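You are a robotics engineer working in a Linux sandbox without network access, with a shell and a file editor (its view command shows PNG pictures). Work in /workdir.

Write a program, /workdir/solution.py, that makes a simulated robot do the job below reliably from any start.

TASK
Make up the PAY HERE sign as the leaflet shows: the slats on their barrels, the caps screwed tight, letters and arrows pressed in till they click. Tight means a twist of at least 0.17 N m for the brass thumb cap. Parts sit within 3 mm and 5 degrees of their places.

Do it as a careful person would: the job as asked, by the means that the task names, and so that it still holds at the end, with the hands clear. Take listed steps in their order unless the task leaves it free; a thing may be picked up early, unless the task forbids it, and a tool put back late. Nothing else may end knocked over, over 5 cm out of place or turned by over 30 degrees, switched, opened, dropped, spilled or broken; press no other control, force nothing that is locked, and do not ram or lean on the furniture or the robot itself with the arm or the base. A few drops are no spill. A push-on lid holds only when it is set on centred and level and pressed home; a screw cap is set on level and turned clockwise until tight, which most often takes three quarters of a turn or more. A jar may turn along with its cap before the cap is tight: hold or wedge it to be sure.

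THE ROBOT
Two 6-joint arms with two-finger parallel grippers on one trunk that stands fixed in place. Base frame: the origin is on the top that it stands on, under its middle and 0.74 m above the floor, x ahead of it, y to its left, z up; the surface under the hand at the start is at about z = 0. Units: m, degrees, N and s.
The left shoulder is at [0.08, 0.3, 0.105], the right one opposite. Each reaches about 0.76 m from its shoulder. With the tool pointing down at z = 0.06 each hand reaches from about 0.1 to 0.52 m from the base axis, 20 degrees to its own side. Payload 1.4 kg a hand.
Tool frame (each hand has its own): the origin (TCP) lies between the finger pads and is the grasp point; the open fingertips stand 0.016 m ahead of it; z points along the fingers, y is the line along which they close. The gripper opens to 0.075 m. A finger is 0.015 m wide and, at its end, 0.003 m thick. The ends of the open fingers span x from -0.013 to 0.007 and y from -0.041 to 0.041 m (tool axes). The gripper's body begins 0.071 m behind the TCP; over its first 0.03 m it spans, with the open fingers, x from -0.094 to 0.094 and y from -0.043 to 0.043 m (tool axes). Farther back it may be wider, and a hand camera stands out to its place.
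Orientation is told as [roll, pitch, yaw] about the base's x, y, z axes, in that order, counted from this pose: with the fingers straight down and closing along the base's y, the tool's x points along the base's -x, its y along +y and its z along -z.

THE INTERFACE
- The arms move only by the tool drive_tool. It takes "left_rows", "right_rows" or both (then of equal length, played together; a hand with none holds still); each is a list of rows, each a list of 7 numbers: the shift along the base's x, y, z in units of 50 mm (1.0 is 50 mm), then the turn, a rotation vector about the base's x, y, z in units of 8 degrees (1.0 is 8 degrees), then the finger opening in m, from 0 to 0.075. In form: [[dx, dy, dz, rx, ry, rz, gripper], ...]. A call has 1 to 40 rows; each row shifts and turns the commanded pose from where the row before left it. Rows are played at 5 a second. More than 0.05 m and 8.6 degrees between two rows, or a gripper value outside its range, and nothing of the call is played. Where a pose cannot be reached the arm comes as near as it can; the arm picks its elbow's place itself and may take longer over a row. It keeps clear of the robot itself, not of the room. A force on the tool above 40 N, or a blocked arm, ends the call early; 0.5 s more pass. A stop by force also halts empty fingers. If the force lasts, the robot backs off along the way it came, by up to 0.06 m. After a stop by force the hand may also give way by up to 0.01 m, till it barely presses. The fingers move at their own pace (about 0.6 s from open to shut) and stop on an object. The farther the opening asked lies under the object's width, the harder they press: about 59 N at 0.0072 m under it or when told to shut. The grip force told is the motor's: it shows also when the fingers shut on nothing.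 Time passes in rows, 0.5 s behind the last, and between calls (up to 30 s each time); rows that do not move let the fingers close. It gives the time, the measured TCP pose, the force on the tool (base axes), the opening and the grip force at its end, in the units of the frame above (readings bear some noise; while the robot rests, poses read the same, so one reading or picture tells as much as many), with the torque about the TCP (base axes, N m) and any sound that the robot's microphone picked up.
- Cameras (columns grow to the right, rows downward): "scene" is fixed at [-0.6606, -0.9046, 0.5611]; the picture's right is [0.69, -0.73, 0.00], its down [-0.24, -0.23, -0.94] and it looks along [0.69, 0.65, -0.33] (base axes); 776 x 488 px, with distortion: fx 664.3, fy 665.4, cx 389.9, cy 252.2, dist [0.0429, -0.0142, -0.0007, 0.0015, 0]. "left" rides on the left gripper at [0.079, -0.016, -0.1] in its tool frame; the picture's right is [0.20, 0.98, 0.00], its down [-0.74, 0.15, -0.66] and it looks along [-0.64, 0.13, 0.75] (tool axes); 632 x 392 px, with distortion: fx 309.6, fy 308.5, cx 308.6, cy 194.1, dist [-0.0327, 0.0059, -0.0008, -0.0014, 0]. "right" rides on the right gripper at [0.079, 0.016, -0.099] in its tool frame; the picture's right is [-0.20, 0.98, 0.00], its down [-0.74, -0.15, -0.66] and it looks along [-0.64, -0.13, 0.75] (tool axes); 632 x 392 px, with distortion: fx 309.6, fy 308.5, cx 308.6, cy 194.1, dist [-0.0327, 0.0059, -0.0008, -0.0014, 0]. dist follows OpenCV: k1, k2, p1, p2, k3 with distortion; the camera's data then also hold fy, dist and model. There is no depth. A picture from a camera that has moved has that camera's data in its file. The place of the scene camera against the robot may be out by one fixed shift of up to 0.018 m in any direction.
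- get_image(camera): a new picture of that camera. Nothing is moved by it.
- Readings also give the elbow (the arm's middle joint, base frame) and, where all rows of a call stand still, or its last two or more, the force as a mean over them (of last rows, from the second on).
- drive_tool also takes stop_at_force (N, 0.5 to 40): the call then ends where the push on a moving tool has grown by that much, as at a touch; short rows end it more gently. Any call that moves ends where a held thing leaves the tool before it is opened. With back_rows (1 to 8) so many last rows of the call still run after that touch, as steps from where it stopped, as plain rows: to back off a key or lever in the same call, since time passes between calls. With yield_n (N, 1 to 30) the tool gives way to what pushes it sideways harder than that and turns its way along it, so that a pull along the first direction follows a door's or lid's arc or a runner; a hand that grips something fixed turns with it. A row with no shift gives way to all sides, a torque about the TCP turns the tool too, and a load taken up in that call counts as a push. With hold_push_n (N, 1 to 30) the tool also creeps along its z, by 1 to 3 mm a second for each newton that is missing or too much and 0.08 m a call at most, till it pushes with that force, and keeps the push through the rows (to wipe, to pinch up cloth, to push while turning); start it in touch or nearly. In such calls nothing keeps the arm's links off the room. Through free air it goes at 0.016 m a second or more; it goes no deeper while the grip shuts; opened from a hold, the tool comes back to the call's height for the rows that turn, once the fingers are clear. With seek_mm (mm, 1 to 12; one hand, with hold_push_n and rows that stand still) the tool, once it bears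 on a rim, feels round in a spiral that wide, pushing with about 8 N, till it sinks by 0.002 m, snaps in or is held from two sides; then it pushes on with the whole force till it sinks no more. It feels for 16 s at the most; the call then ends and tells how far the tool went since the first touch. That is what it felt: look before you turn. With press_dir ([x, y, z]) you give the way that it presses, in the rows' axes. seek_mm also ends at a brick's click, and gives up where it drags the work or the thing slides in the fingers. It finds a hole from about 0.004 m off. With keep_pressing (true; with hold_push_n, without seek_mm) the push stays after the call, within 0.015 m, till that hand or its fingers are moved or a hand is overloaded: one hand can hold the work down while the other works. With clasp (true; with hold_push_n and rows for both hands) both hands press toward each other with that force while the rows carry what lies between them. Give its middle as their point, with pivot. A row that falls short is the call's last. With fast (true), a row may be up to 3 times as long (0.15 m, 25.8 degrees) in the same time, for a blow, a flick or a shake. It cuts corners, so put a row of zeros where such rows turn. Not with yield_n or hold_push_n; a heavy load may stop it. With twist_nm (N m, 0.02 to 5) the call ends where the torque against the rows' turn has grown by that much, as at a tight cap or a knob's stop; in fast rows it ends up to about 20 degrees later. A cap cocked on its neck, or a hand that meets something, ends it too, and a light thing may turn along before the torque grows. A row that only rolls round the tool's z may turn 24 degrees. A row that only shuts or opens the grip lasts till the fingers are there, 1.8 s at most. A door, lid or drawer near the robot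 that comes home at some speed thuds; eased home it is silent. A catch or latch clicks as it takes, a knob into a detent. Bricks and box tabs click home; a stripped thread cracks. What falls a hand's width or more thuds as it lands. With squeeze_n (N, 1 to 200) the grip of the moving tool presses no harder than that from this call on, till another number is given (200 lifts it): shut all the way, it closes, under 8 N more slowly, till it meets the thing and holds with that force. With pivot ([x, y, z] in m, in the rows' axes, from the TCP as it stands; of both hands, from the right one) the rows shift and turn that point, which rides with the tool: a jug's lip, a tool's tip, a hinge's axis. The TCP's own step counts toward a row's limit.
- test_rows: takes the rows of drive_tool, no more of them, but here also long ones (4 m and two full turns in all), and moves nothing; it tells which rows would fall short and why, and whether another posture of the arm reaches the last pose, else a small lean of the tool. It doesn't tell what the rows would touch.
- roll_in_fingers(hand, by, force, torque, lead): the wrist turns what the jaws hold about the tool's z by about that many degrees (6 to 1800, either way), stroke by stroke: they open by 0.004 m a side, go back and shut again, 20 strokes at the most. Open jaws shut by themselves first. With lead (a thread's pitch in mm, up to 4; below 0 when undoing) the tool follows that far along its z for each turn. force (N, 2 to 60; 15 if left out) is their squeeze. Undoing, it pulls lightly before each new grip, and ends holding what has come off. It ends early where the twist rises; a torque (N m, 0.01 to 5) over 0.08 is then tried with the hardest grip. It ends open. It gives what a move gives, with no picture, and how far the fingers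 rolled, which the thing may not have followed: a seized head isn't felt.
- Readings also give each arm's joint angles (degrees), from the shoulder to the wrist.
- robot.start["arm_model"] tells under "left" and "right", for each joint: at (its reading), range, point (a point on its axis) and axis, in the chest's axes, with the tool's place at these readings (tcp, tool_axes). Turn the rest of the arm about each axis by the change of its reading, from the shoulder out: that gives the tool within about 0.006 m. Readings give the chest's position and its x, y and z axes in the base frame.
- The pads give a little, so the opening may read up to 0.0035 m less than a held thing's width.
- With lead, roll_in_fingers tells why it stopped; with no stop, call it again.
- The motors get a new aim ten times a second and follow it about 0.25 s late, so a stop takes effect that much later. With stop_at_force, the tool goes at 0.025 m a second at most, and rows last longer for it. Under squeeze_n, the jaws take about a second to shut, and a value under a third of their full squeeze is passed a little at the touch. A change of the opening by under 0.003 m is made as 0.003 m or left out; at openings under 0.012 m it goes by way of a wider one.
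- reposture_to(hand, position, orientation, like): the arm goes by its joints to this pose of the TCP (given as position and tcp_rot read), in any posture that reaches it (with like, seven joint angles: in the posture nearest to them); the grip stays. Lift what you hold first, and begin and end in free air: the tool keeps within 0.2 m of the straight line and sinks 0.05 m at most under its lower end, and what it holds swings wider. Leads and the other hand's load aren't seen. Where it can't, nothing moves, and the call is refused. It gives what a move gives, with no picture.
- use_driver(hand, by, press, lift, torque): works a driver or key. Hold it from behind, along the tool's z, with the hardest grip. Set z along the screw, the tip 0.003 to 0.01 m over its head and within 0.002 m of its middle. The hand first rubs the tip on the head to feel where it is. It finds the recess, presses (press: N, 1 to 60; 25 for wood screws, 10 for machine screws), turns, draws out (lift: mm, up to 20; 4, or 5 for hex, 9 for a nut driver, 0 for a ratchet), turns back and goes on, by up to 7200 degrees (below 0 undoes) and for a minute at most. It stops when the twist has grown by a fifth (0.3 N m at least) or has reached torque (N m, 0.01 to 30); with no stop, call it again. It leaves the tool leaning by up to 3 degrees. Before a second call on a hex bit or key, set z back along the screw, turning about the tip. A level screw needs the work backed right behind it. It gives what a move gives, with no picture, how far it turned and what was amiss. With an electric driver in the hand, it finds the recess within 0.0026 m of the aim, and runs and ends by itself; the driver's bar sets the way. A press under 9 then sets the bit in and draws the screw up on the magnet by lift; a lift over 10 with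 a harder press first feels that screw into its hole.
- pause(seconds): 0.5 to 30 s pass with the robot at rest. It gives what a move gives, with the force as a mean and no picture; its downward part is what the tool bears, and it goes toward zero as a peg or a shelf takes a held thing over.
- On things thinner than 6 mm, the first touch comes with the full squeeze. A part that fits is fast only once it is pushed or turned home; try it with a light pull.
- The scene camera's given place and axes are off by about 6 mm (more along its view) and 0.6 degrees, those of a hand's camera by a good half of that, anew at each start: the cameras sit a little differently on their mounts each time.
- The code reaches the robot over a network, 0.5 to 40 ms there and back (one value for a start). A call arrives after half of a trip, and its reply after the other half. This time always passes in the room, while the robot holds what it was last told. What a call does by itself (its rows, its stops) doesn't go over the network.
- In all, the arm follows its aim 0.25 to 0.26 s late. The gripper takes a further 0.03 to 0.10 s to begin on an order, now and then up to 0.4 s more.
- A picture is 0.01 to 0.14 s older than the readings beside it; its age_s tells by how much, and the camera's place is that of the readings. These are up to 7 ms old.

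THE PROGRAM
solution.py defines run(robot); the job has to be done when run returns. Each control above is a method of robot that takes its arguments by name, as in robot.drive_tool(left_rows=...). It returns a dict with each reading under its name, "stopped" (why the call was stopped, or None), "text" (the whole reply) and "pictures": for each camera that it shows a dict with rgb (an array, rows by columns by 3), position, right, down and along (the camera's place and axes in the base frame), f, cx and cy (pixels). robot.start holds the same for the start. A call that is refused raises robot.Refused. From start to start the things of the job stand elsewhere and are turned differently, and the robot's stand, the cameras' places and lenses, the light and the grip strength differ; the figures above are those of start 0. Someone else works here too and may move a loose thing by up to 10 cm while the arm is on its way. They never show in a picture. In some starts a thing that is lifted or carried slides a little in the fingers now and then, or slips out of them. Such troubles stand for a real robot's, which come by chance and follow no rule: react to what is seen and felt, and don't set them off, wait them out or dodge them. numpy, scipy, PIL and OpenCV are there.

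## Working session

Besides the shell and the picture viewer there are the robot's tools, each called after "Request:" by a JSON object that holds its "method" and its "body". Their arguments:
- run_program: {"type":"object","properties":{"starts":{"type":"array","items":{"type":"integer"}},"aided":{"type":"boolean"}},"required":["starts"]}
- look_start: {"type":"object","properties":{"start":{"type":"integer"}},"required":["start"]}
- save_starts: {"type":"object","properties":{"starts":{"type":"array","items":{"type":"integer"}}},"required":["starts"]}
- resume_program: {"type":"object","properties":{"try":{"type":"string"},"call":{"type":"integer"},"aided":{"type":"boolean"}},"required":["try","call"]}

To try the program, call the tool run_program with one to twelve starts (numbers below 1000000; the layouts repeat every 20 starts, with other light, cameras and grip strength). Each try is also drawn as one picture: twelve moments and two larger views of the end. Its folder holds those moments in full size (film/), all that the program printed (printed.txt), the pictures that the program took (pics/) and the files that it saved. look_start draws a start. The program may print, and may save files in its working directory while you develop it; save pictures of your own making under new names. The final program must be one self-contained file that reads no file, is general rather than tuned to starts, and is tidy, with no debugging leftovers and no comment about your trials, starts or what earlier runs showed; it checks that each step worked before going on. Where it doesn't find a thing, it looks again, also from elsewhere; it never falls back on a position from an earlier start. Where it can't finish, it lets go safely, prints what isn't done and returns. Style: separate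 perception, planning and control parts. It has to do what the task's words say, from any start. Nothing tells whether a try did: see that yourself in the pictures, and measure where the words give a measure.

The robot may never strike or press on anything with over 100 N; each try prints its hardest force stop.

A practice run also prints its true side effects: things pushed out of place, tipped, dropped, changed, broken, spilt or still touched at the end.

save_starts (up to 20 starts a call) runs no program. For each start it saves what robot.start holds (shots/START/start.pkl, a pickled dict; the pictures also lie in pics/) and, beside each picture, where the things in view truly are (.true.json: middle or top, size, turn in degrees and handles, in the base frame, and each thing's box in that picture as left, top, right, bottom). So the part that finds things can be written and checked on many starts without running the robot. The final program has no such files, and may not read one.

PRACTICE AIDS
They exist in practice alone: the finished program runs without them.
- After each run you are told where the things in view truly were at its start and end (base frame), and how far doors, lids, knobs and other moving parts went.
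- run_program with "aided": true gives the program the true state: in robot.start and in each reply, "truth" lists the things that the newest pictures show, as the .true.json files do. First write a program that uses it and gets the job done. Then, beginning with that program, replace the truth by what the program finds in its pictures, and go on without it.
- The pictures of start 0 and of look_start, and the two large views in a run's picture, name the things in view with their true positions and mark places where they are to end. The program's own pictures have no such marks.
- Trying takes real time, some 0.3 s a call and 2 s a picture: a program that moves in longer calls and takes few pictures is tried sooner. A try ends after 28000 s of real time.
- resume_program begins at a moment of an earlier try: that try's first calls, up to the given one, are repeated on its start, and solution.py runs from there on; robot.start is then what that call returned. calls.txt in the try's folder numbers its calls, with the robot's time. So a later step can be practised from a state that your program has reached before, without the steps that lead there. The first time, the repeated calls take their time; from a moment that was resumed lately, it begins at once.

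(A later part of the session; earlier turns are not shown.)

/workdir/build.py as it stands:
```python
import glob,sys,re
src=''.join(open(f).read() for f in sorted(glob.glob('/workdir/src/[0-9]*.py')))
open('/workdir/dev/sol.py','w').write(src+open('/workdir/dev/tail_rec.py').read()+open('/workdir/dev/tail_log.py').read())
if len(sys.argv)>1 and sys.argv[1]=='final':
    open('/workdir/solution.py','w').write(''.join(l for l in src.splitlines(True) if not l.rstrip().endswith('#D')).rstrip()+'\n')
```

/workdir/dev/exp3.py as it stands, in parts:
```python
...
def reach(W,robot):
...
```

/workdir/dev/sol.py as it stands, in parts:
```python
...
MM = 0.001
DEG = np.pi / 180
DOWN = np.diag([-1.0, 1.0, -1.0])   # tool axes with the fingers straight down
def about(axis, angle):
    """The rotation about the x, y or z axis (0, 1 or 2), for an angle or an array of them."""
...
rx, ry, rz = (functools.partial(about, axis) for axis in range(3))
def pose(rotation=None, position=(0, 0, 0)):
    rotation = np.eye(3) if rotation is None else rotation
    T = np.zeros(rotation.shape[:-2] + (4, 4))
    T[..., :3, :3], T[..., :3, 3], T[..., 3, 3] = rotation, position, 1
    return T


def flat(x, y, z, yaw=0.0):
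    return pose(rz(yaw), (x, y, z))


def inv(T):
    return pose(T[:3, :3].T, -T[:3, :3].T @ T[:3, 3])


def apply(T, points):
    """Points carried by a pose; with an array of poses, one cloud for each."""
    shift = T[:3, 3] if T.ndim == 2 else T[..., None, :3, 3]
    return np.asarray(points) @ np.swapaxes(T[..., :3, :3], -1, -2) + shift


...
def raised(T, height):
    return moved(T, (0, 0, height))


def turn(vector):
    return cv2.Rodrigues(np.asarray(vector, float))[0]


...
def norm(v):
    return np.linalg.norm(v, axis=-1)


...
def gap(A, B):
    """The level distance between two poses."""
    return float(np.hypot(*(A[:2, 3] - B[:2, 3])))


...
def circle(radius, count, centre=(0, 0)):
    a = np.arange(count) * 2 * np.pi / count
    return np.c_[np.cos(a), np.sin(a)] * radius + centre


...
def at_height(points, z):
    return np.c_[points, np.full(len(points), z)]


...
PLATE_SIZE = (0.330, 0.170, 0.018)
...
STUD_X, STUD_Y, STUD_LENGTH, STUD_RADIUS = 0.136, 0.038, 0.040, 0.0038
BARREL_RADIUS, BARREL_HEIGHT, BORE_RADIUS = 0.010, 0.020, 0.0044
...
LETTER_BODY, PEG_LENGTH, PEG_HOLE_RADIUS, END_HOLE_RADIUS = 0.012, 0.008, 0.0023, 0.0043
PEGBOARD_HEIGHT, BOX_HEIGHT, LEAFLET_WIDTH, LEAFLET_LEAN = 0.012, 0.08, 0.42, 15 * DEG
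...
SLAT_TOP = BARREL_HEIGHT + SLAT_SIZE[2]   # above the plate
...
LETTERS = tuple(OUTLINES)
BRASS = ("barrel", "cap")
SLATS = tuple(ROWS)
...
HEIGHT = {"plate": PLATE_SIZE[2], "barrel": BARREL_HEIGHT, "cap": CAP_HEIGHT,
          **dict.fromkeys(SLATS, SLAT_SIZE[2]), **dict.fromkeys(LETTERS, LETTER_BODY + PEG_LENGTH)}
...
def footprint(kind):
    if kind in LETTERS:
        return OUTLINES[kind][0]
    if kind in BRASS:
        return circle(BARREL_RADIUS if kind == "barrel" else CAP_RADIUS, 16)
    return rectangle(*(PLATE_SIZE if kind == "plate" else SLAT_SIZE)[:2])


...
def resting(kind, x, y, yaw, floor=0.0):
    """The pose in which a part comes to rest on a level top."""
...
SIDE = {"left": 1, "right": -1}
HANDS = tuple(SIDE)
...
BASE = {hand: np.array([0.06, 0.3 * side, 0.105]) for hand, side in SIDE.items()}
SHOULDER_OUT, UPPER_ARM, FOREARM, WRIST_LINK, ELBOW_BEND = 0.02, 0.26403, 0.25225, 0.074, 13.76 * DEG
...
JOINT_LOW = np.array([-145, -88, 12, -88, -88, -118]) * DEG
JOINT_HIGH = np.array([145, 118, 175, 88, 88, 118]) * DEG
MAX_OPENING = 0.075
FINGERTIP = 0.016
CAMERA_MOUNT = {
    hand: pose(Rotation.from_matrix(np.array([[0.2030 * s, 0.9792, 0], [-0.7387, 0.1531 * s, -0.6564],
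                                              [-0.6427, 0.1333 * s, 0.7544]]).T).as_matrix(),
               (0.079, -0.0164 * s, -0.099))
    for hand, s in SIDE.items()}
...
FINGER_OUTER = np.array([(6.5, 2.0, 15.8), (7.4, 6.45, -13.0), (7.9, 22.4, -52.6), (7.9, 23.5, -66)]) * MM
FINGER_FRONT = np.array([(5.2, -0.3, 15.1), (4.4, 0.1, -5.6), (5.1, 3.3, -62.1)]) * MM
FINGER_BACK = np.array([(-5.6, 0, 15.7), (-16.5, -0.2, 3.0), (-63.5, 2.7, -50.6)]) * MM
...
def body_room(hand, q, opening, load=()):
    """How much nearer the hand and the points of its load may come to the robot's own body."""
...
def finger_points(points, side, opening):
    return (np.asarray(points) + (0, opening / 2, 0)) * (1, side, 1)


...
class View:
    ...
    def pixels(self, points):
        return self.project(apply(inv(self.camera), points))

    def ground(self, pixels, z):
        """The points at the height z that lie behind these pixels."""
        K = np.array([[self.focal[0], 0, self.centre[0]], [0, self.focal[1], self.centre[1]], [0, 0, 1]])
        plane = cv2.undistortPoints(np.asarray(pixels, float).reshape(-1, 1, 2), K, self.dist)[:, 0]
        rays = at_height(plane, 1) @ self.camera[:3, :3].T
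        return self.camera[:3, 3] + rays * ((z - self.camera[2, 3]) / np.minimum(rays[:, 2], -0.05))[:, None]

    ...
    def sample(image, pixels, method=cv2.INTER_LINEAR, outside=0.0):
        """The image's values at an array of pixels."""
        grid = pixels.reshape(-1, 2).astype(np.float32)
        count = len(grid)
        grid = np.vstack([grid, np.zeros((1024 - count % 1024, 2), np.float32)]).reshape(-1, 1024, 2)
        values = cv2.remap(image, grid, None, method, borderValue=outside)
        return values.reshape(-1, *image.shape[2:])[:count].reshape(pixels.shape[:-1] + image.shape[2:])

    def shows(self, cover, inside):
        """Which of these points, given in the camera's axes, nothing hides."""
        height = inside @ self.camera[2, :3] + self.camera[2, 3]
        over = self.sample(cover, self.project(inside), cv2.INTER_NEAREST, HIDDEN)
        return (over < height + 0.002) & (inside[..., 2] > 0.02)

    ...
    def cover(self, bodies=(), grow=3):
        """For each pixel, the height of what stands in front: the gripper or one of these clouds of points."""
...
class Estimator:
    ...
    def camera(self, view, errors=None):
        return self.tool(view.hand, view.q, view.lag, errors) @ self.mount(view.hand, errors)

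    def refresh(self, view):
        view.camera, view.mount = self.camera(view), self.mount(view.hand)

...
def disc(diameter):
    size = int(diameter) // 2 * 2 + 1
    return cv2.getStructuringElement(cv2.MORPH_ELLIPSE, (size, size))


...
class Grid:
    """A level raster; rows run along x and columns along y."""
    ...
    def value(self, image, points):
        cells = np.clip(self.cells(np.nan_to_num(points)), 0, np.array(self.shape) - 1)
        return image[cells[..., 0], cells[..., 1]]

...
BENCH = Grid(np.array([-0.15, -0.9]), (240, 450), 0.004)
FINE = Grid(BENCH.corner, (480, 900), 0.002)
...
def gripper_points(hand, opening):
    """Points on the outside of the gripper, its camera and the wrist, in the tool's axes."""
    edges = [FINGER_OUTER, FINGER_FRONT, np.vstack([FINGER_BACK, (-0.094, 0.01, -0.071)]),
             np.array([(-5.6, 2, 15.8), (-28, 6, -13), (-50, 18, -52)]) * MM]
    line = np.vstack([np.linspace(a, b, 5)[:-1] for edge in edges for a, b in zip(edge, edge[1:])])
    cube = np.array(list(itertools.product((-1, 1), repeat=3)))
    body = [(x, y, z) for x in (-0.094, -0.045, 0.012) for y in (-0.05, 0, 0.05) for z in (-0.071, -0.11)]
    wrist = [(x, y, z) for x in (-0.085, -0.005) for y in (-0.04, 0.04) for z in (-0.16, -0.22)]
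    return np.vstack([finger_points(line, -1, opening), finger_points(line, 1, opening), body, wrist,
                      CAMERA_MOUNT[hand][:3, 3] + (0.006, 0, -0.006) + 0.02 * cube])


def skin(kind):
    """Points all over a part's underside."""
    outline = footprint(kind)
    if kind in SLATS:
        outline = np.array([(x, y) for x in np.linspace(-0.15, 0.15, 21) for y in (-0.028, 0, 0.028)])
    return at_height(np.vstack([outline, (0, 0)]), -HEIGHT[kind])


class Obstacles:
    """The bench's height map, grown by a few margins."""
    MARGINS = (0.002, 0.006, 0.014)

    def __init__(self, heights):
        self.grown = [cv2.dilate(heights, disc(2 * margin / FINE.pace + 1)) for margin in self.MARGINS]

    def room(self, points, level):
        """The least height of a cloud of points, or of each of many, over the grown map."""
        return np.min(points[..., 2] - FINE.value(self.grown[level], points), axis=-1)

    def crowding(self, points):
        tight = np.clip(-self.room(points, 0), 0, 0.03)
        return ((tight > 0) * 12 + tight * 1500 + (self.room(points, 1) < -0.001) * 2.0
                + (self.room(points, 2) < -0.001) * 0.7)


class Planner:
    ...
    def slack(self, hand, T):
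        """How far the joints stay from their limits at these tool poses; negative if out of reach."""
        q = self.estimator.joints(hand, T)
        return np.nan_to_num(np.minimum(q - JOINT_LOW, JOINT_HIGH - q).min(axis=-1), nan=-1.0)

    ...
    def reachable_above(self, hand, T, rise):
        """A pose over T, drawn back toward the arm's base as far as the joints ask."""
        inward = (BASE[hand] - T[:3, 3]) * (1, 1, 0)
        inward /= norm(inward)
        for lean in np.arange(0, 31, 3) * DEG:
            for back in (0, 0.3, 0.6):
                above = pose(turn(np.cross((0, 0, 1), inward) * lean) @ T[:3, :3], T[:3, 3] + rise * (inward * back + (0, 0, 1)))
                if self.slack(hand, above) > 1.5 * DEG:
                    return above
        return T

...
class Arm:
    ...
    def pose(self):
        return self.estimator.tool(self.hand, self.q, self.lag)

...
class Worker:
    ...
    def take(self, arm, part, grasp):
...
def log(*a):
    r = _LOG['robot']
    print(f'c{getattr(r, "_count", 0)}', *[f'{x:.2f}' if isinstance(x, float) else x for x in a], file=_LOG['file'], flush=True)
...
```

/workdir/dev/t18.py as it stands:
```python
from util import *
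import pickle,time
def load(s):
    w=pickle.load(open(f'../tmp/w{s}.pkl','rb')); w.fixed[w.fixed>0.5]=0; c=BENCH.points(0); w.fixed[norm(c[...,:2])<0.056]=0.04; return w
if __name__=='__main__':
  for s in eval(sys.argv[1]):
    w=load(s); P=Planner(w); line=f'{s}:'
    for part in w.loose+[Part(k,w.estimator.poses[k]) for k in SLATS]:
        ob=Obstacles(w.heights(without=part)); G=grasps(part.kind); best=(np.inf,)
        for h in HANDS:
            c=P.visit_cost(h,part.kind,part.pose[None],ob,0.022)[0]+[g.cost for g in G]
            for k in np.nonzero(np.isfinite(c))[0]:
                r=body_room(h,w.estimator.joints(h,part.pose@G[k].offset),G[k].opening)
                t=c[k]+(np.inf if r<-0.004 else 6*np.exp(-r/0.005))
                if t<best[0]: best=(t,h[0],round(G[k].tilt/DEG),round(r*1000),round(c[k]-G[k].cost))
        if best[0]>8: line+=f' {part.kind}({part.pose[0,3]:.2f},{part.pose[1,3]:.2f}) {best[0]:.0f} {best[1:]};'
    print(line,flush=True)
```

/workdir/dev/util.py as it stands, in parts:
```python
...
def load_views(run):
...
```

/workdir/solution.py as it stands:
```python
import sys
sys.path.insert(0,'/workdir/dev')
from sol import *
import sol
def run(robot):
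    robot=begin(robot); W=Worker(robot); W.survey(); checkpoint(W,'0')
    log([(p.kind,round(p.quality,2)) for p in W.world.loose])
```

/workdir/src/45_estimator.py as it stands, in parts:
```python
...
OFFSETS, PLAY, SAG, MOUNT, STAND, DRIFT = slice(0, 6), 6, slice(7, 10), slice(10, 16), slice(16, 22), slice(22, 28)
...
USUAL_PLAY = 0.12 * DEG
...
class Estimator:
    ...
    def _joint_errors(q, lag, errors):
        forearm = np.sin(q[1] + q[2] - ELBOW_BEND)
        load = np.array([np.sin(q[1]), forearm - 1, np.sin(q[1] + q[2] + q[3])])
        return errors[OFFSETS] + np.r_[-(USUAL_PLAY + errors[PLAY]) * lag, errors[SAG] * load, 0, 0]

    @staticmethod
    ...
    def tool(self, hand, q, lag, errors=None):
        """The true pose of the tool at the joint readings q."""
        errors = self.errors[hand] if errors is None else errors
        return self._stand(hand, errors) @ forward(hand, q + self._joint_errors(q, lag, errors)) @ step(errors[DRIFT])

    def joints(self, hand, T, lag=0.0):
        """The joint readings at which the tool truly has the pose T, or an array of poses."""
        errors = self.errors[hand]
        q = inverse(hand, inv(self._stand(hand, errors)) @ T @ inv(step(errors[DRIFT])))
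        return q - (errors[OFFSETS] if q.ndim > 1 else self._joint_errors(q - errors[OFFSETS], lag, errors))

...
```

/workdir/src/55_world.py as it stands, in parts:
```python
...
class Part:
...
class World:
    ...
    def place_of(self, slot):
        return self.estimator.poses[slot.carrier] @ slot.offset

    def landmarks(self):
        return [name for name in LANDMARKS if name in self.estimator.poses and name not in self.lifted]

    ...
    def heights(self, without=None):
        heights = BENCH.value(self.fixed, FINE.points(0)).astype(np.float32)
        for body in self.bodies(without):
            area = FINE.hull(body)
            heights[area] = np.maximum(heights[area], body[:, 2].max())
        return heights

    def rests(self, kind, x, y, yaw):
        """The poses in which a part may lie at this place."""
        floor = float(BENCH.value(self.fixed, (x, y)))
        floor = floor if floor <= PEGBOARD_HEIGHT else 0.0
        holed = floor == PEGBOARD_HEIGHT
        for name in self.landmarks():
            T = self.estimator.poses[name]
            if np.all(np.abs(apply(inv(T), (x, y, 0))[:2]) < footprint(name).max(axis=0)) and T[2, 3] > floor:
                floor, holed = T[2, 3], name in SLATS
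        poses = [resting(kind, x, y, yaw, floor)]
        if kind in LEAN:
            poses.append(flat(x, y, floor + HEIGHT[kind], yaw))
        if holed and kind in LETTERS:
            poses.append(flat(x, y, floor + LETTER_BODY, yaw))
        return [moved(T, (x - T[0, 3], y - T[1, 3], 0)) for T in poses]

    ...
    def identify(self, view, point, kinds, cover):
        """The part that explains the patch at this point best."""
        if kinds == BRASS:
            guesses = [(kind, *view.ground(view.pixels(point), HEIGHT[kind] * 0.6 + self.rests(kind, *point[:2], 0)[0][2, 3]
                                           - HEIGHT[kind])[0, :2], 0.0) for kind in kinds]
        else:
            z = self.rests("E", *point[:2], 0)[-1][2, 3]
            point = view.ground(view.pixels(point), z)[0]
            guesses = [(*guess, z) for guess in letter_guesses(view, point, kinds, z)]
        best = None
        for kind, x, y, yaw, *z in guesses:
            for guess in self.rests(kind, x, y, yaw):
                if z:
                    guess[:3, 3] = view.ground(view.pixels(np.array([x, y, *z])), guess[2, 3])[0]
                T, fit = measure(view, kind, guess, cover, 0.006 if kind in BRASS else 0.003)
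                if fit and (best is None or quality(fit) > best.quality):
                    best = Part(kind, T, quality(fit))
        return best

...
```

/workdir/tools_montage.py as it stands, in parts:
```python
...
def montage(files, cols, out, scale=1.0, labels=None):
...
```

View /workdir/tmp/a.png

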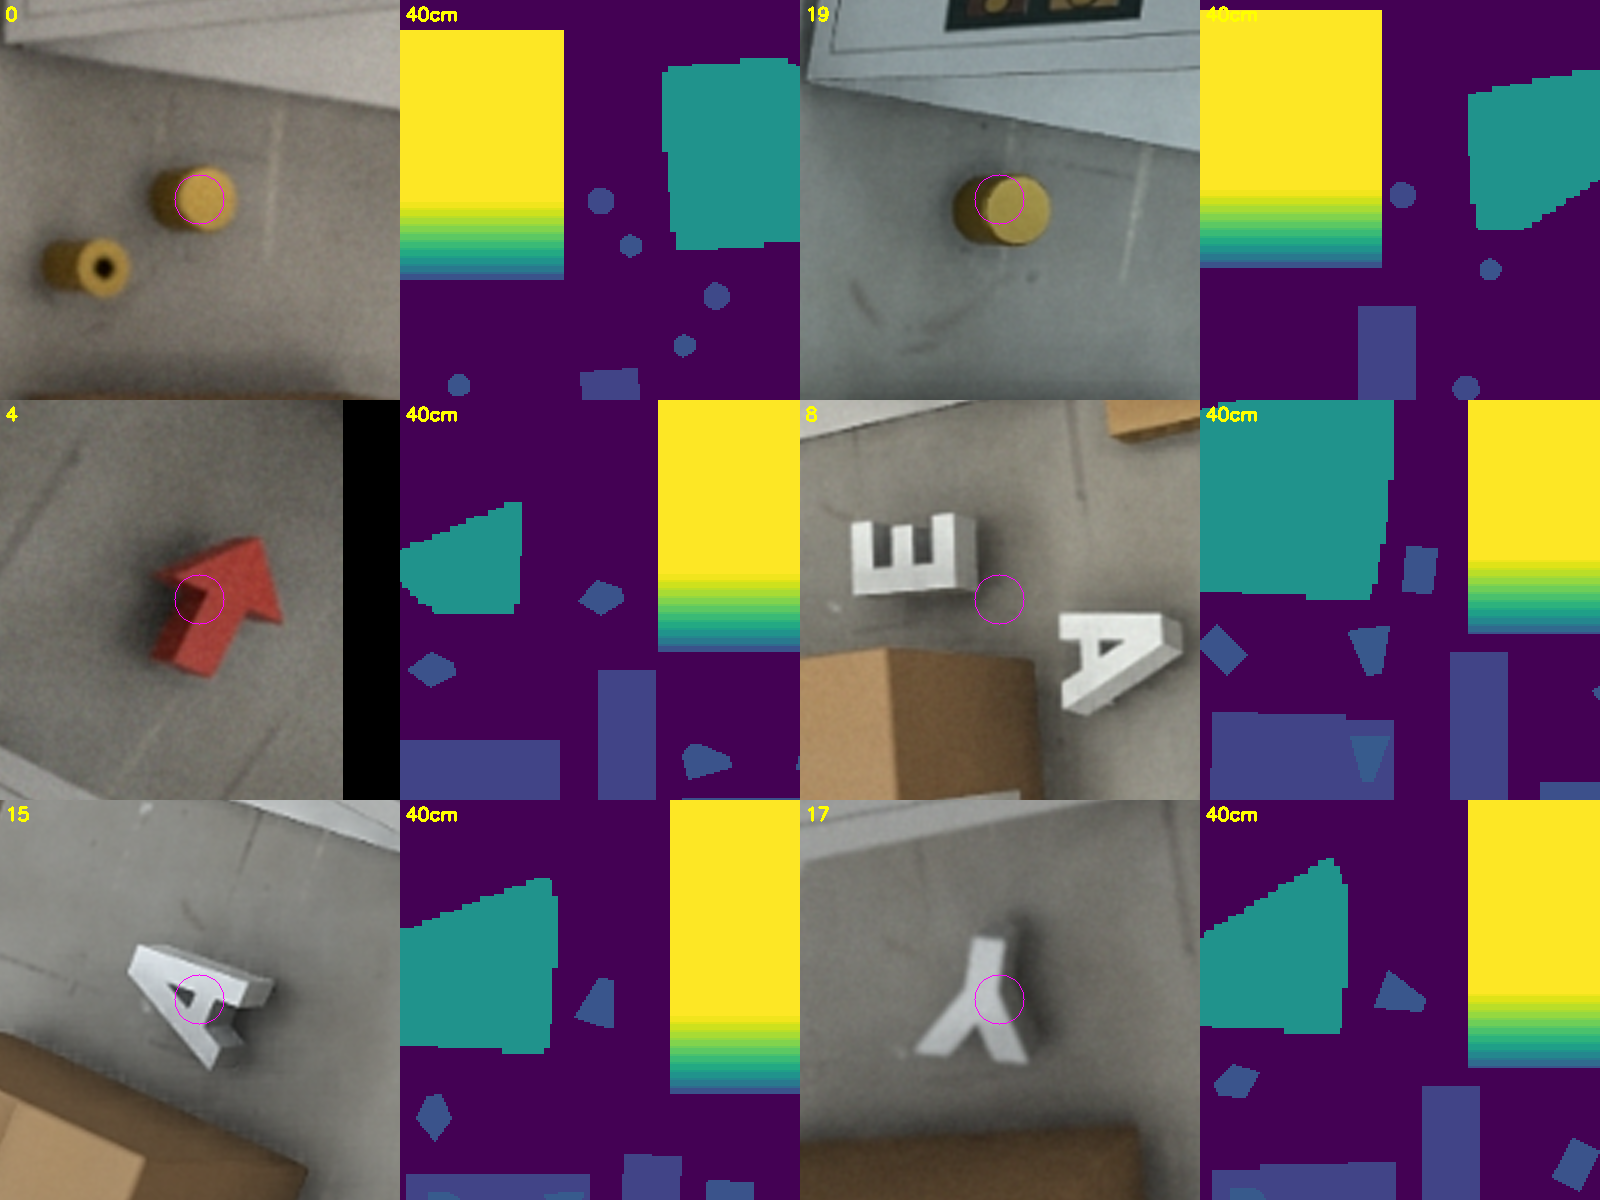

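```bash
cd /workdir; cat > src/60_planning.py <<'E'
# =====================================================================
# Planning: grasps, places to set a part down, and ways through the air
# =====================================================================

# Where a part can be pinched: x, y (mm), the direction away from the camera (degrees), width (mm), cost.
PINCHES = {
    "E": [(-1, 0, 0, 44, 0), (-1, 0, 180, 44, 0), (-1.5, 0, 90, 25.8, 0.5), (-1.5, 0, -90, 25.8, 0.5)],
    "H": [(0, 0, 90, 32.6, 0), (0, 0, -90, 32.6, 0), (11, 0, 0, 44, 0.5), (-11, 0, 180, 44, 0.5)],
    "P": [(-9, 0, 0, 44, 0), (-9, 0, 180, 44, 0), (0, 8, 90, 32, 0.7), (0, 8, -90, 32, 0.7)],
    "R": [(-10, 0, 0, 44, 0), (-10, 0, 180, 44, 0), (-0.7, 8.5, 90, 32.2, 0.7), (-0.7, 8.5, -90, 32.2, 0.7)],
    "A": [(6.5, 0, 0, 44, 0), (-6.5, 0, 180, 44, 0)],
    "Y": [(0, -12, -90, 10.3, 0.5), (6, 0, 0, 44, 0), (-6, 0, 180, 44, 0)],
    "arrow": [(0, 9, 90, 12.4, 0), (0, 0, 0, 44, 1), (0, 0, 180, 44, 1)],
    "barrel": [(0, 0, heading, 20, 0) for heading in range(0, 360, 15)],
    "cap": [(0, 0, heading, 25, 0) for heading in range(0, 360, 15)],
    **{slat: [(0, 0, 0, 56, 0), (0, 0, 180, 56, 0)] for slat in SLATS},
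}
# Pinches that are good enough to fetch a part, but not to fit it.
ROUGH_PINCHES = {
    "A": [(1.6 * s, -16.6, heading * s, 36.7, 1) for s in (-1, 1) for heading in (73, -107)],
    "Y": [(0, -17, 90, 10.3, 1)],
    "arrow": [(0, 15, -90, 12.4, 1)] + [(7 * s, -9.8, heading * s, 26.3, 1) for s in (-1, 1) for heading in (130, -50)],
}
PINCH_DEPTH = {"barrel": 0.013, "cap": 0.0105}
LEAD_IN = {"barrel": STUD_LENGTH, "cap": STUD_LENGTH - SLAT_TOP, **dict.fromkeys(SLATS, STUD_LENGTH - BARREL_HEIGHT),
           **dict.fromkeys(LETTERS, PEG_LENGTH)}   # from the first touch to the seat
LIFT = 0.022
REGRASP_COST = 9.0
PARKED = np.array([55, -5, 115, 75, 0, 0]) * DEG
SURVEY = np.array([(swing, 6, 99, 81, -40, -75) for swing in (65, 35, 5, -20, -45)] + [(-40, 0, 100, 78, 0, 0)]
                  + [(swing, 4, 101, 81, 40, 85) for swing in (-70, -45, -20, 5, 30, 58)]) * DEG


def mirrored(hand, q):
    return q * (SIDE[hand], 1, 1, 1, SIDE[hand], SIDE[hand])


@dataclass(eq=False)
class Grasp:
    offset: np.ndarray   # the tool in the part's axes
    width: float
    opening: float
    tilt: float          # about the line along which the fingers close
    cost: float
    square: bool = True  # whether the pads lie flat on the part


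@dataclass(eq=False)
class Carry:
    """One trip of a part, to its slot or to a place from where it is easier to take."""
    cost: float
    hand: str
    grasp: Grasp
    goal: np.ndarray
    final: bool


def pinch_grasp(kind, pinch, tilt, lean=0, askew=0, square=True):
    """The grasp with the tool tilted in its fingers' plane, leaning across it and turned askew; None if too shallow."""
    x, y, heading, width, cost = pinch
    cost += abs(tilt) / 8 + (tilt / 20) ** 2 + abs(lean) / 5 + (lean / 12) ** 2 + abs(askew) / 8
    tilt, lean, askew, width = tilt * DEG, lean * DEG, askew * DEG, width * MM
    opening = min(MAX_OPENING, round(width + (0.012 if lean else 0.014) + 0.012 * abs(askew), 3))
    slope = width / 2 * abs(np.tan(lean))
    depth = min(PINCH_DEPTH.get(kind, 0.009) + slope, HEIGHT[kind] - 0.001 - (opening / 2 + 0.002) * abs(np.sin(lean)))
    depth -= 0.005 * abs(np.sin(tilt))
    if depth + 0.004 * abs(np.sin(tilt)) - slope < 0.003:
        return None
    tip = pose(rz(heading * DEG + askew) @ rx(lean) @ ry(-tilt) @ DOWN, (x * MM, y * MM, -depth))
    return Grasp(tip @ pose(None, (0, 0, -FINGERTIP)), width, opening, tilt, cost, square and not (lean or askew))


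@functools.lru_cache(maxsize=None)
def grasps(kind):
    return [pinch_grasp(kind, pinch, tilt) for pinch in PINCHES[kind] for tilt in (0, 10, 20, 30, 38, -12, -24)]


@functools.lru_cache(maxsize=None)
def rough_grasps(kind):
    pinches = [(pinch, True) for pinch in PINCHES[kind]] + [(pinch, False) for pinch in ROUGH_PINCHES.get(kind, ())]
    ways = list(itertools.product((0, 10, 20, 30, 38, -12, -24, -32, -39), (0,) if kind in SLATS else range(-35, 36, 7),
                                  (0, -14, 14) if kind in LETTERS else (0,)))
    return list(filter(None, (pinch_grasp(kind, pinch, *way, square) for pinch, square in pinches for way in ways)))


@functools.lru_cache(maxsize=None)
def gripper_points(hand, opening):
    """Points on the outside of the gripper, its camera and the wrist, in the tool's axes."""
    edges = [FINGER_OUTER, FINGER_FRONT, np.vstack([FINGER_BACK, (-0.094, 0.01, -0.071)]),
             np.array([(-5.6, 2, 15.8), (-28, 6, -13), (-50, 18, -52)]) * MM]
    line = np.vstack([np.linspace(a, b, 5)[:-1] for edge in edges for a, b in zip(edge, edge[1:])])
    cube = np.array(list(itertools.product((-1, 1), repeat=3)))
    body = [(x, y, z) for x in (-0.094, -0.045, 0.012) for y in (-0.05, 0, 0.05) for z in (-0.071, -0.11)]
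    wrist = [(x, y, z) for x in (-0.085, -0.005) for y in (-0.04, 0.04) for z in (-0.16, -0.22)]
    return np.vstack([finger_points(line, -1, opening), finger_points(line, 1, opening), body, wrist,
                      CAMERA_MOUNT[hand][:3, 3] + (0.006, 0, -0.006) + 0.02 * cube])


def skin(kind):
    """Points all over a part's underside."""
    outline = footprint(kind)
    if kind in SLATS:
        outline = np.array([(x, y) for x in np.linspace(-0.15, 0.15, 21) for y in (-0.028, 0, 0.028)])
    return at_height(np.vstack([outline, (0, 0)]), -HEIGHT[kind])


class Obstacles:
    """The bench's height map, grown by a few margins."""
    MARGINS = (0.002, 0.006, 0.014)

    def __init__(self, heights):
        self.grown = [cv2.dilate(heights, disc(2 * margin / FINE.pace + 1)) for margin in self.MARGINS]

    def room(self, points, level):
        """The least height of a cloud of points, or of each of many, over the grown map."""
        return np.min(points[..., 2] - FINE.value(self.grown[level], points), axis=-1)

    def crowding(self, points):
        tight = np.clip(-self.room(points, 0), 0, 0.03)
        return ((tight > 0) * 12 + tight * 1500 + (self.room(points, 1) < -0.001) * 2.0
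                + (self.room(points, 2) < -0.001) * 0.7)


class Planner:
    def __init__(self, world):
        self.world, self.estimator = world, world.estimator
        self.failures = []   # tool poses that did not work, with their hands

    def slack(self, hand, T):
        """How far the joints stay from their limits at these tool poses; negative if out of reach."""
        q = self.estimator.joints(hand, T)
        return np.nan_to_num(np.minimum(q - JOINT_LOW, JOINT_HIGH - q).min(axis=-1), nan=-1.0)

    def visit_cost(self, hand, poses, options, obstacles, rise=LIFT):
        """For each of a part's poses and each grasp, the cost of bringing the tool there from above."""
        tools = poses[:, None] @ np.array([grasp.offset for grasp in options])
        slack = np.minimum(self.slack(hand, tools), self.slack(hand, raised(tools, rise)))
        cost = np.where(slack > 1.5 * DEG, 2 * np.exp(-slack / (5 * DEG)), np.inf)
        openings = np.array([grasp.opening for grasp in options])
        for opening in np.unique(openings):
            chosen = np.isfinite(cost) & (openings == opening)
            if chosen.any():
                low = tools[chosen]
                room = np.minimum(*(body_room(hand, self.estimator.joints(hand, T), opening) for T in (low, raised(low, rise))))
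                cost[chosen] += np.where(room > -0.004, 6 * np.exp(-np.maximum(room, -0.004) / 0.005), np.inf)
                cost[chosen] += obstacles.crowding(apply(low, gripper_points(hand, opening)))
        for failed in (T for other, T in self.failures if other == hand):
            alike = np.einsum("...ij,ij", tools[..., :3, :3], failed[:3, :3]) > 1 + 2 * np.cos(22 * DEG)
            cost += 7 * (alike & (norm(tools[..., :3, 3] - failed[:3, 3]) < 0.02))
        return cost

    def taking_cost(self, hand, poses, options, obstacles):
        return self.visit_cost(hand, poses, options, obstacles) + [grasp.cost for grasp in options]

    def fitting_cost(self, hand, slot, obstacles):
        """The poses in which a part fills its slot, and for each of them and each grasp the cost of fitting it."""
        turns = np.arange(0, 360, 15) if slot.kind in BRASS else (0, 180) if slot.kind == "H" else (0,)
        seats = self.world.place_of(slot) @ pose(rz(np.array(turns) * DEG))
        cost = self.visit_cost(hand, seats, grasps(slot.kind), obstacles, LEAD_IN[slot.kind] + 0.008)
        tilts = np.abs([grasp.tilt for grasp in grasps(slot.kind)])
        return seats, cost + np.where(tilts > (0 if slot.kind == "cap" else 21 * DEG), np.inf, tilts / (4 * DEG))

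    def resting_places(self, kind, obstacles):
        """The poses in which a part can be set down on a free, level top between the arms."""
        poses = []
        for x, y in itertools.product(np.arange(0.09, 0.47, 0.02), np.arange(-0.44, 0.45, 0.02)):
            floor = self.world.floor(x, y)[0]
            if kind in SLATS or (floor == 0 and abs(y) < 0.3 or abs(floor - PLATE_SIZE[2]) < 0.002) and (
                    obstacles.room(at_height(circle(0.018 if kind in BRASS else 0.028, 12, (x, y)), floor), 1) > -0.002
                    and obstacles.room(np.array([[x, y, floor]]), 2) > -0.002):
                poses += [flat(x, y, floor + HEIGHT[kind], yaw * DEG) for yaw in range(0, 360, 15 if kind in SLATS else 30)]
        poses = np.array(poses).reshape(-1, 4, 4)
        if kind in SLATS:
            underside = apply(poses, skin(kind))
            level = np.abs(FINE.value(obstacles.grown[0], underside) - underside[..., 2]) < 0.002
            poses = poses[(obstacles.room(underside, 1) > -0.002) & level[:, 15:48].all(axis=1)]
        return poses

    def direct_carry(self, part, slot, obstacles):
        options, plans = grasps(part.kind), []
        for hand in HANDS:
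            seats, cost = self.fitting_cost(hand, slot, obstacles)
            cost = cost + self.taking_cost(hand, part.pose[None], options, obstacles)
            seat, k = np.unravel_index(np.argmin(cost), cost.shape)
            plans.append(Carry(cost[seat, k], hand, options[k], seats[seat], True))
        return min(plans, key=lambda plan: plan.cost)

    def onward_cost(self, places, slot, obstacles):
        """For each place, what it costs to take the part from there to its slot."""
        same = 12 if slot.kind in BRASS else 1   # a round part's turn makes no difference
        costs = [self.taking_cost(hand, places[::same], grasps(slot.kind), obstacles)
                 + self.fitting_cost(hand, slot, obstacles)[1].min(axis=0) for hand in HANDS]
        distance = norm(places[:, :2, 3] - self.world.place_of(slot)[:2, 3])
        return np.minimum(np.repeat(np.min(costs, axis=(0, 2)), same), 30 + 50 * distance)

    def staged_carry(self, part, slot, obstacles):
        """The best trip to a resting place on the way to the slot."""
        places = self.resting_places(part.kind, obstacles)
        plans = [Carry(np.inf, None, None, None, False)]
        if not len(places):
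            return plans[0]
        onward = self.onward_cost(places, slot, obstacles) + REGRASP_COST + 2 * norm(places[:, :2, 3] - part.pose[:2, 3])
        for hand in HANDS:
            taking = self.taking_cost(hand, part.pose[None], rough_grasps(part.kind), obstacles)[0]
            best = [k for k in np.argsort(taking)[:10] if np.isfinite(taking[k])]
            if best:
                options = [rough_grasps(part.kind)[k] for k in best]
                cost = taking[best] + self.visit_cost(hand, places, options, obstacles) + onward[:, None]
                place, k = np.unravel_index(np.argmin(cost), cost.shape)
                plans.append(Carry(cost[place, k], hand, options[k], places[place], False))
        return min(plans, key=lambda plan: plan.cost)

    def next_carry(self, slots):
        """The easiest trip of any part toward any of these slots, as part, slot and carry; None without a part."""
        plans = []
        for part in self.world.stock({slot.kind for slot in slots}):
            obstacles = Obstacles(self.world.heights(without=part))
            for slot in slots:
                if slot.kind == part.kind:
                    carry = self.direct_carry(part, slot, obstacles)
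                    plans.append((carry.cost + 2 * gap(part.pose, carry.goal), part, slot, carry))
        if plans and min(plan[0] for plan in plans) > REGRASP_COST:
            for part, slot in {part: slot for _, part, slot, _ in plans}.items():
                carry = self.staged_carry(part, slot, Obstacles(self.world.heights(without=part)))
                plans.append((carry.cost, part, slot, carry))
        return min(plans, key=lambda plan: plan[0])[1:] if plans else None

    def reachable_above(self, hand, T, rise, opening):
        """A pose over T, drawn back toward the arm's base as far as the joints ask."""
        inward = (BASE[hand] - T[:3, 3]) * (1, 1, 0)
        inward /= norm(inward)
        obstacles = Obstacles(self.world.heights())
        for lean, back in itertools.product(np.arange(0, 31, 3) * DEG, (0, 0.3, 0.6, -0.4)):
            above = pose(turn(np.cross((0, 0, 1), inward) * lean) @ T[:3, :3], T[:3, 3] + rise * (inward * back + (0, 0, 1)))
            if (self.slack(hand, above) > 1.5 * DEG and body_room(hand, self.estimator.joints(hand, above), opening) > 0.003
                    and obstacles.room(apply(above, gripper_points(hand, opening)), 1) > 0.005):
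                return above
        return raised(T, LIFT)

    def route(self, hand, start, goal, opening, load=()):
        """Joint readings to pass through, so that the hand and the points of its load stay clear on the way."""
        obstacles = Obstacles(self.world.heights())
        points = np.vstack([gripper_points(hand, round(opening, 2)), *load])

        def drawn_in(q, share, swung):
            return q + share * (np.r_[q[0] * (1 - swung), np.array([-8, 108, 80]) * DEG, q[4:]] - q)

        @functools.lru_cache(maxsize=None)
        def room(a, b):
            q = np.linspace(a, b, int(np.abs(np.subtract(a, b)).max() / (2 * DEG)) + 2)
            reached = apply(self.estimator.tool(hand, q, 0), points)
            return np.stack([obstacles.room(reached, 2), obstacles.room(reached, 0), body_room(hand, q, opening, load)], -1)

        ends = [(0, 0)] + [(share, 0) for share in (0.15, 0.3, 0.5, 0.75, 1)] + [(0.3, 0.6), (0.6, 0.6), (1, 0.6)]
        best = (-np.inf, [goal])
        for up, down in sorted(itertools.product(ends, ends), key=lambda pair: np.sum(pair)):
            way = list(dict.fromkeys(map(tuple, (start, drawn_in(start, *up), drawn_in(goal, *down), goal))))
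            if len(way) < 2:
                break
            rooms = np.concatenate([room(a, b) for a, b in zip(way, way[1:])])
            growth = np.array([0.003, 0.003, 0.001]) * (np.arange(len(rooms))[:, None] - 1)
            wanted = np.minimum((0.016, 0.016, 0.012), np.minimum(rooms[0] + growth, rooms[-1] + growth[::-1]))
            spare = np.sum(np.clip((rooms - wanted).min(axis=0), -0.05, 0) * (0.2, 1, 1))
            if spare > best[0] + 0.0005:
                best = (spare, [np.array(q) for q in way[1:]])
            if spare >= 0:
                break
        log('route', hand, 'spare', best[0] * 1000) if -1 < best[0] < 0 else None  #D
        return best[1]


E
python3 - <<'E'
p='src/45_estimator.py'; s=open(p).read()
s=s.replace('''        forearm = np.sin(q[1] + q[2] - ELBOW_BEND)
        load = np.array([np.sin(q[1]), forearm - 1, np.sin(q[1] + q[2] + q[3])])
        return errors[OFFSETS] + np.r_[-(USUAL_PLAY + errors[PLAY]) * lag, errors[SAG] * load, 0, 0]
''','''        result = np.zeros(q.shape) + errors[OFFSETS]
        result[..., 0] -= (USUAL_PLAY + errors[PLAY]) * lag
        result[..., 1:4] += errors[SAG] * (np.sin(np.cumsum(q[..., 1:4], axis=-1) - (0, ELBOW_BEND, 0)) - (0, 1, 0))
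        return result
''')
s=s.replace("        return q - (errors[OFFSETS] if q.ndim > 1 else self._joint_errors(q - errors[OFFSETS], lag, errors))","        return q - self._joint_errors(q - errors[OFFSETS], lag, errors)")
open(p,'w').write(s)
p='src/55_world.py'; s=open(p).read()
a=s.index('    def rests('); b=s.index('        poses = [resting(kind')
s=s[:a]+'''    def stock(self, kinds):
        """The parts of these kinds that are known to lie about."""
        mounted = {slot.kind for slot in self.slots if slot.done}
        slats = [Part(name, self.estimator.poses[name]) for name in self.landmarks() if name in SLATS and name not in mounted]
        return [part for part in self.loose + slats if part.kind in kinds]

    def floor(self, x, y):
        """The height of the top at this place, and whether it has holes for pegs."""
        floor = float(BENCH.value(self.fixed, (x, y)))
        floor = floor if floor <= PEGBOARD_HEIGHT else 0.0
        holed = floor == PEGBOARD_HEIGHT
        for name in self.landmarks():
            T = self.estimator.poses[name]
            if np.all(np.abs(apply(inv(T), (x, y, 0))[:2]) < footprint(name).max(axis=0)) and T[2, 3] > floor:
                floor, holed = T[2, 3], name in SLATS
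        return floor, holed

    def rests(self, kind, x, y, yaw):
        """The poses in which a part may lie at this place."""
        floor, holed = self.floor(x, y)
'''+s[b:]
s=s.replace('''view.ground(view.pixels(point), HEIGHT[kind] * 0.6 + self.rests(kind, *point[:2], 0)[0][2, 3]
                                           - HEIGHT[kind])[0, :2], 0.0) for kind in kinds]''','''view.ground(view.pixels(point), HEIGHT[kind] * 0.6 + self.floor(*point[:2])[0])[0, :2], 0.0)
                       for kind in kinds]''')
open(p,'w').write(s)
E
python3 build.py; cd dev; cat > t6.py <<'E'
from t18 import *
STAGES=[(0,4),(4,6),(6,10),(10,15),(15,19)]
def ang(g): 
    R=g.offset[:3,:3]; return f't{g.tilt/DEG:.0f}l{np.arcsin(R[2,1])/DEG:.0f}'+('' if g.square else '~')
for s in eval(sys.argv[1]):
    w=load(s); P=Planner(w); t=time.time(); line=f'{s}:'
    for a,b in STAGES:
        for n in range(12):
            slots=[x for x in w.slots[a:b] if not x.done]
            if not slots: break
            plan=P.next_carry(slots)
            if plan is None: line+=' MISSING'; break
            part,slot,c=plan
            if c.cost>6: line+=f' | {part.kind}({part.pose[0,3]:.2f},{part.pose[1,3]:.2f}) {c.cost:.0f}'+(f'{c.hand[0]} {ang(c.grasp)}' if c.hand else '')+('' if c.final or not c.hand else f'>({c.goal[0,3]:.2f},{c.goal[1,3]:.2f})')
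            if not np.isfinite(c.cost): c.final=True; c.goal=w.place_of(slot)
            part.pose=c.goal
            if slot.kind in SLATS: w.estimator.poses[slot.kind]=c.goal
            if c.final:
                slot.done=True
                if part in w.loose: w.loose.remove(part)
    print(line,f'{time.time()-t:.0f}s',flush=True)
E
(python3 t6.py "range(0,10)" > ../tmp/o1 2>&1 & python3 t6.py "range(10,20)" > ../tmp/o2 2>&1; wait); cat ../tmp/o1 ../tmp/o2
```

```text
0: | barrel(0.59,-0.32) 10r t20l0 | walnut(0.32,-0.31) 10r t0l0>(0.35,-0.38) | cap(0.64,-0.29) 25r t38l14~>(0.45,0.16) | arrow(0.44,0.46) 12l t0l0~>(0.39,0.20) | A(0.09,0.14) 13l t0l7~>(0.15,0.10) | Y(0.52,0.38) 16l t0l-14~>(0.19,0.12) 31s
1: | barrel(0.18,-0.24) 9r t0l0>(0.19,-0.14) | cap(0.45,-0.15) 9r t0l0>(0.33,-0.06) | P(0.53,0.66) 17l t-24l-7~>(0.45,0.28) 22s
2: | barrel(0.21,-0.23) 10r t0l0>(0.19,-0.12) | walnut(0.38,-0.11) 9l t20l0 | cap(0.47,-0.22) 10r t0l0>(0.31,-0.06) | cap(0.45,-0.31) 10r t0l0>(0.27,-0.10) | arrow(0.45,0.70) 7l t-12l0 | P(0.51,0.62) 15l t0l14~>(0.45,0.28) | arrow(0.13,0.38) 19l t-12l-14~>(0.17,0.16) | E(0.54,0.52) 9l t20l0 42s
3: | walnut(0.33,-0.33) 10r t0l0>(0.37,-0.36) | cap(0.14,-0.27) 18r t-24l0>(0.21,-0.30) | arrow(0.46,0.32) 10l t0l0>(0.23,0.12) | A(0.46,0.24) 11l t0l0~>(0.23,0.12) | E(0.47,0.40) 11l t0l0>(0.23,0.14) | H(0.13,0.21) 12l t0l0~>(0.17,0.14) 30s
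4: | barrel(0.38,-0.21) 10r t0l0>(0.29,-0.12) | barrel(0.43,-0.31) 10r t0l0>(0.27,-0.12) | cap(0.31,-0.30) 9r t0l0>(0.25,-0.12) | cap(0.48,-0.08) 10r t0l0>(0.39,-0.04) | arrow(0.47,0.62) 10l t20l0 | arrow(0.54,0.45) 14l t-12l0~>(0.45,0.24) 48s
5: | barrel(0.40,-0.17) 10r t0l0>(0.17,-0.12) | Y(0.51,0.45) 16l t0l-14~>(0.19,0.22) | E(0.53,0.52) 10l t20l0 | E(0.50,0.61) 10l t20l0 33s
6: | barrel(0.35,-0.50) 6r t-12l0 | cap(0.63,-0.30) 21r t30l14~>(0.45,0.04) | Y(0.34,0.45) 7l t-12l0 | arrow(0.15,0.26) 15l t-12l0~>(0.13,0.14) | E(0.50,0.12) 11l t0l0>(0.19,0.04) 20s
7: | barrel(0.37,-0.22) 10r t0l0>(0.21,-0.10) | walnut(0.40,-0.07) 8l t10l0 | cap(0.46,-0.20) 10r t0l0>(0.31,-0.08) | cap(0.35,-0.36) 10r t0l0>(0.25,-0.10) | P(0.54,0.58) 16l t30l0>(0.45,0.24) 32s
8: | barrel(0.11,-0.46) 7r t-12l0 | walnut(0.37,-0.27) 10r t0l0>(0.45,-0.32) | cap(0.51,-0.07) 12r t0l7~>(0.21,-0.08) | Y(0.44,0.29) 9l t20l0 | arrow(0.15,0.36) 15l t0l0~>(0.21,0.24) | A(0.55,0.29) 15l t20l0~>(0.21,0.06) | H(0.51,0.04) 11l t20l0 | E(0.63,0.24) 51l t30l-7~>(0.19,0.06) 44s
9: | barrel(0.25,-0.27) 10r t0l0>(0.19,-0.12) | barrel(0.36,-0.30) 10r t0l0>(0.25,-0.10) | cap(0.47,-0.15) 9r t0l0>(0.35,-0.04) | cap(0.14,-0.22) 10r t0l0>(0.15,-0.14) | P(0.48,0.51) 9l t20l0 MISSING | E(0.44,0.67) 9l t20l0 | H(0.06,0.43) 10l t-12l0 59s
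10: | barrel(0.25,-0.53) 6r t-12l0 | walnut(0.38,-0.27) 10r t0l0>(0.33,-0.38) | cap(0.53,-0.33) 11r t0l0>(0.19,-0.12) | arrow(0.19,0.47) 11l t0l0>(0.15,0.14) | Y(0.46,0.10) 15l t20l0>(0.45,-0.06) | H(0.15,0.25) 7l t0l0 21s
11: | barrel(0.37,-0.29) 10r t0l0>(0.29,-0.06) | barrel(0.58,-0.11) 15r t20l7~>(0.43,0.04) | walnut(0.36,-0.13) 7l t-12l0 | cap(0.19,-0.21) 9r t0l0>(0.19,-0.14) | cap(0.37,-0.22) 9r t0l0>(0.29,-0.10) | arrow(0.52,0.58) 14l t0l-7~>(0.43,0.28) | P(0.49,0.68) 14l t0l-14~>(0.45,0.28) 47s
12: | barrel(0.28,-0.30) 10r t0l0>(0.21,-0.12) | barrel(0.41,-0.31) 10r t0l0>(0.25,-0.12) | cap(0.36,-0.20) 9r t0l0>(0.29,-0.08) | arrow(0.44,0.67) 14l t0l7~>(0.39,0.28) | A(0.35,0.76) 18l t38l0>(0.41,0.28) | E(0.44,0.61) 7l t10l0 35s
13: | walnut(0.38,-0.27) 10r t0l0>(0.43,-0.32) | P(0.31,0.45) 8l t10l0 | Y(0.46,0.05) 10r t0l0>(0.19,0.02) | arrow(0.17,0.30) 13l t0l0~>(0.17,0.12) | E(0.51,0.38) 10l t0l0>(0.19,0.12) 35s
14: | walnut(0.38,-0.09) 9l t20l0 | cap(0.54,-0.18) 10r t0l0>(0.31,-0.06) | cap(0.17,-0.26) 11r t0l0>(0.15,-0.12) | P(0.55,0.60) 16l t-12l-14~>(0.19,0.18) | E(0.53,0.50) 14l t20l0>(0.19,0.20) 34s
15: | barrel(0.32,-0.26) 10r t0l0>(0.21,-0.14) | barrel(0.51,-0.07) 12r t0l0>(0.39,0.02) | cap(0.41,-0.23) 10r t0l0>(0.29,-0.08) | cap(0.36,-0.34) 10r t0l0>(0.27,-0.10) | arrow(0.47,0.64) 14l t0l-7~>(0.41,0.28) | A(0.59,0.48) 39l t30l14~>(0.39,0.20) | H(0.36,0.71) 10l t20l0 53s
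16: | barrel(0.47,-0.50) 7r t-12l0 | walnut(0.34,-0.33) 10r t0l0>(0.31,-0.38) | cap(0.30,-0.50) 10r t0l0>(0.19,-0.12) | Y(0.17,0.47) 11l t0l0>(0.17,0.10) | arrow(0.61,0.20) 17l t20l-7~>(0.19,0.10) | E(0.49,-0.00) 10l t20l0 | E(0.11,0.17) 13l t0l0~>(0.11,0.10) 32s
17: | barrel(0.24,-0.23) 10r t0l0>(0.19,-0.14) | barrel(0.47,-0.14) 10r t0l0>(0.39,0.00) | cap(0.43,-0.23) 9r t0l0>(0.31,-0.08) | cap(0.27,-0.33) 9r t0l0>(0.19,-0.14) | arrow(0.53,0.59) 10l t20l0 | Y(0.61,0.43) 17l t20l7~>(0.45,0.18) MISSING 46s
18: | barrel(0.25,-0.31) 10r t0l0>(0.15,-0.10) | Y(0.25,0.68) 14l t10l-7~>(0.19,0.18) | P(0.53,0.58) 15l t0l14~>(0.45,0.28) | A(0.60,0.42) 27l t38l-14~>(0.17,0.10) 37s
19: | walnut(0.36,-0.28) 10r t0l0>(0.37,-0.38) | cap(0.62,-0.29) 72r t-12l0>(0.19,-0.08) | A(0.16,0.17) 9l t0l0>(0.17,0.14) | Y(0.29,0.45) 9l t20l0 | arrow(0.19,0.30) 12l t0l0>(0.19,0.14) | E(0.50,0.03) 12l t0l7~>(0.19,0.00) | H(0.13,0.38) 12l t0l0 46s
```

```bash
cd /workdir/dev; cat > t19.py <<'E'
from t18 import *
cases=[(0,.64,-.29),(19,.62,-.29),(8,.6,.26),(15,.59,.48),(18,.6,.42),(6,.63,-.3)]
ims=[];lab=[]
for s,x,y in cases:
    w=load(s); V=load_views(f'{"007" if s<10 else "011"}_start{s}')
    for v in V: w.estimator.refresh(v)
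    p=np.array([x,y,0.0]); V=[v for v in V if v.shows(v.cover(),apply(inv(v.camera),p[None]))[0]]; V.sort(key=lambda v:norm((v.pixels(p)-v.centre)*(1,1.6))+norm(v.camera[:3,3]-p)*600)
    g=Grid(np.array([x-0.14,y-0.14]),(400,400),0.0007)
    for v in (V*2)[:2]:
        im=v.sample(v.rgb,v.pixels(g.points(0)))[...,::-1].copy(); H=BENCH.value(w.fixed,g.points(0))>0
        im[cv2.morphologyEx(H.astype(np.uint8),cv2.MORPH_GRADIENT,np.ones((2,2),np.uint8))>0]=(255,0,255)
        ims.append(im[::-1,::-1].copy()); lab.append(f'{s} {np.round(v.camera[:3,3],2)}')
montage(ims,4,'/workdir/tmp/a.png',labels=lab,scale=1)
E
python3 t19.py
```

```text
(no output)
```

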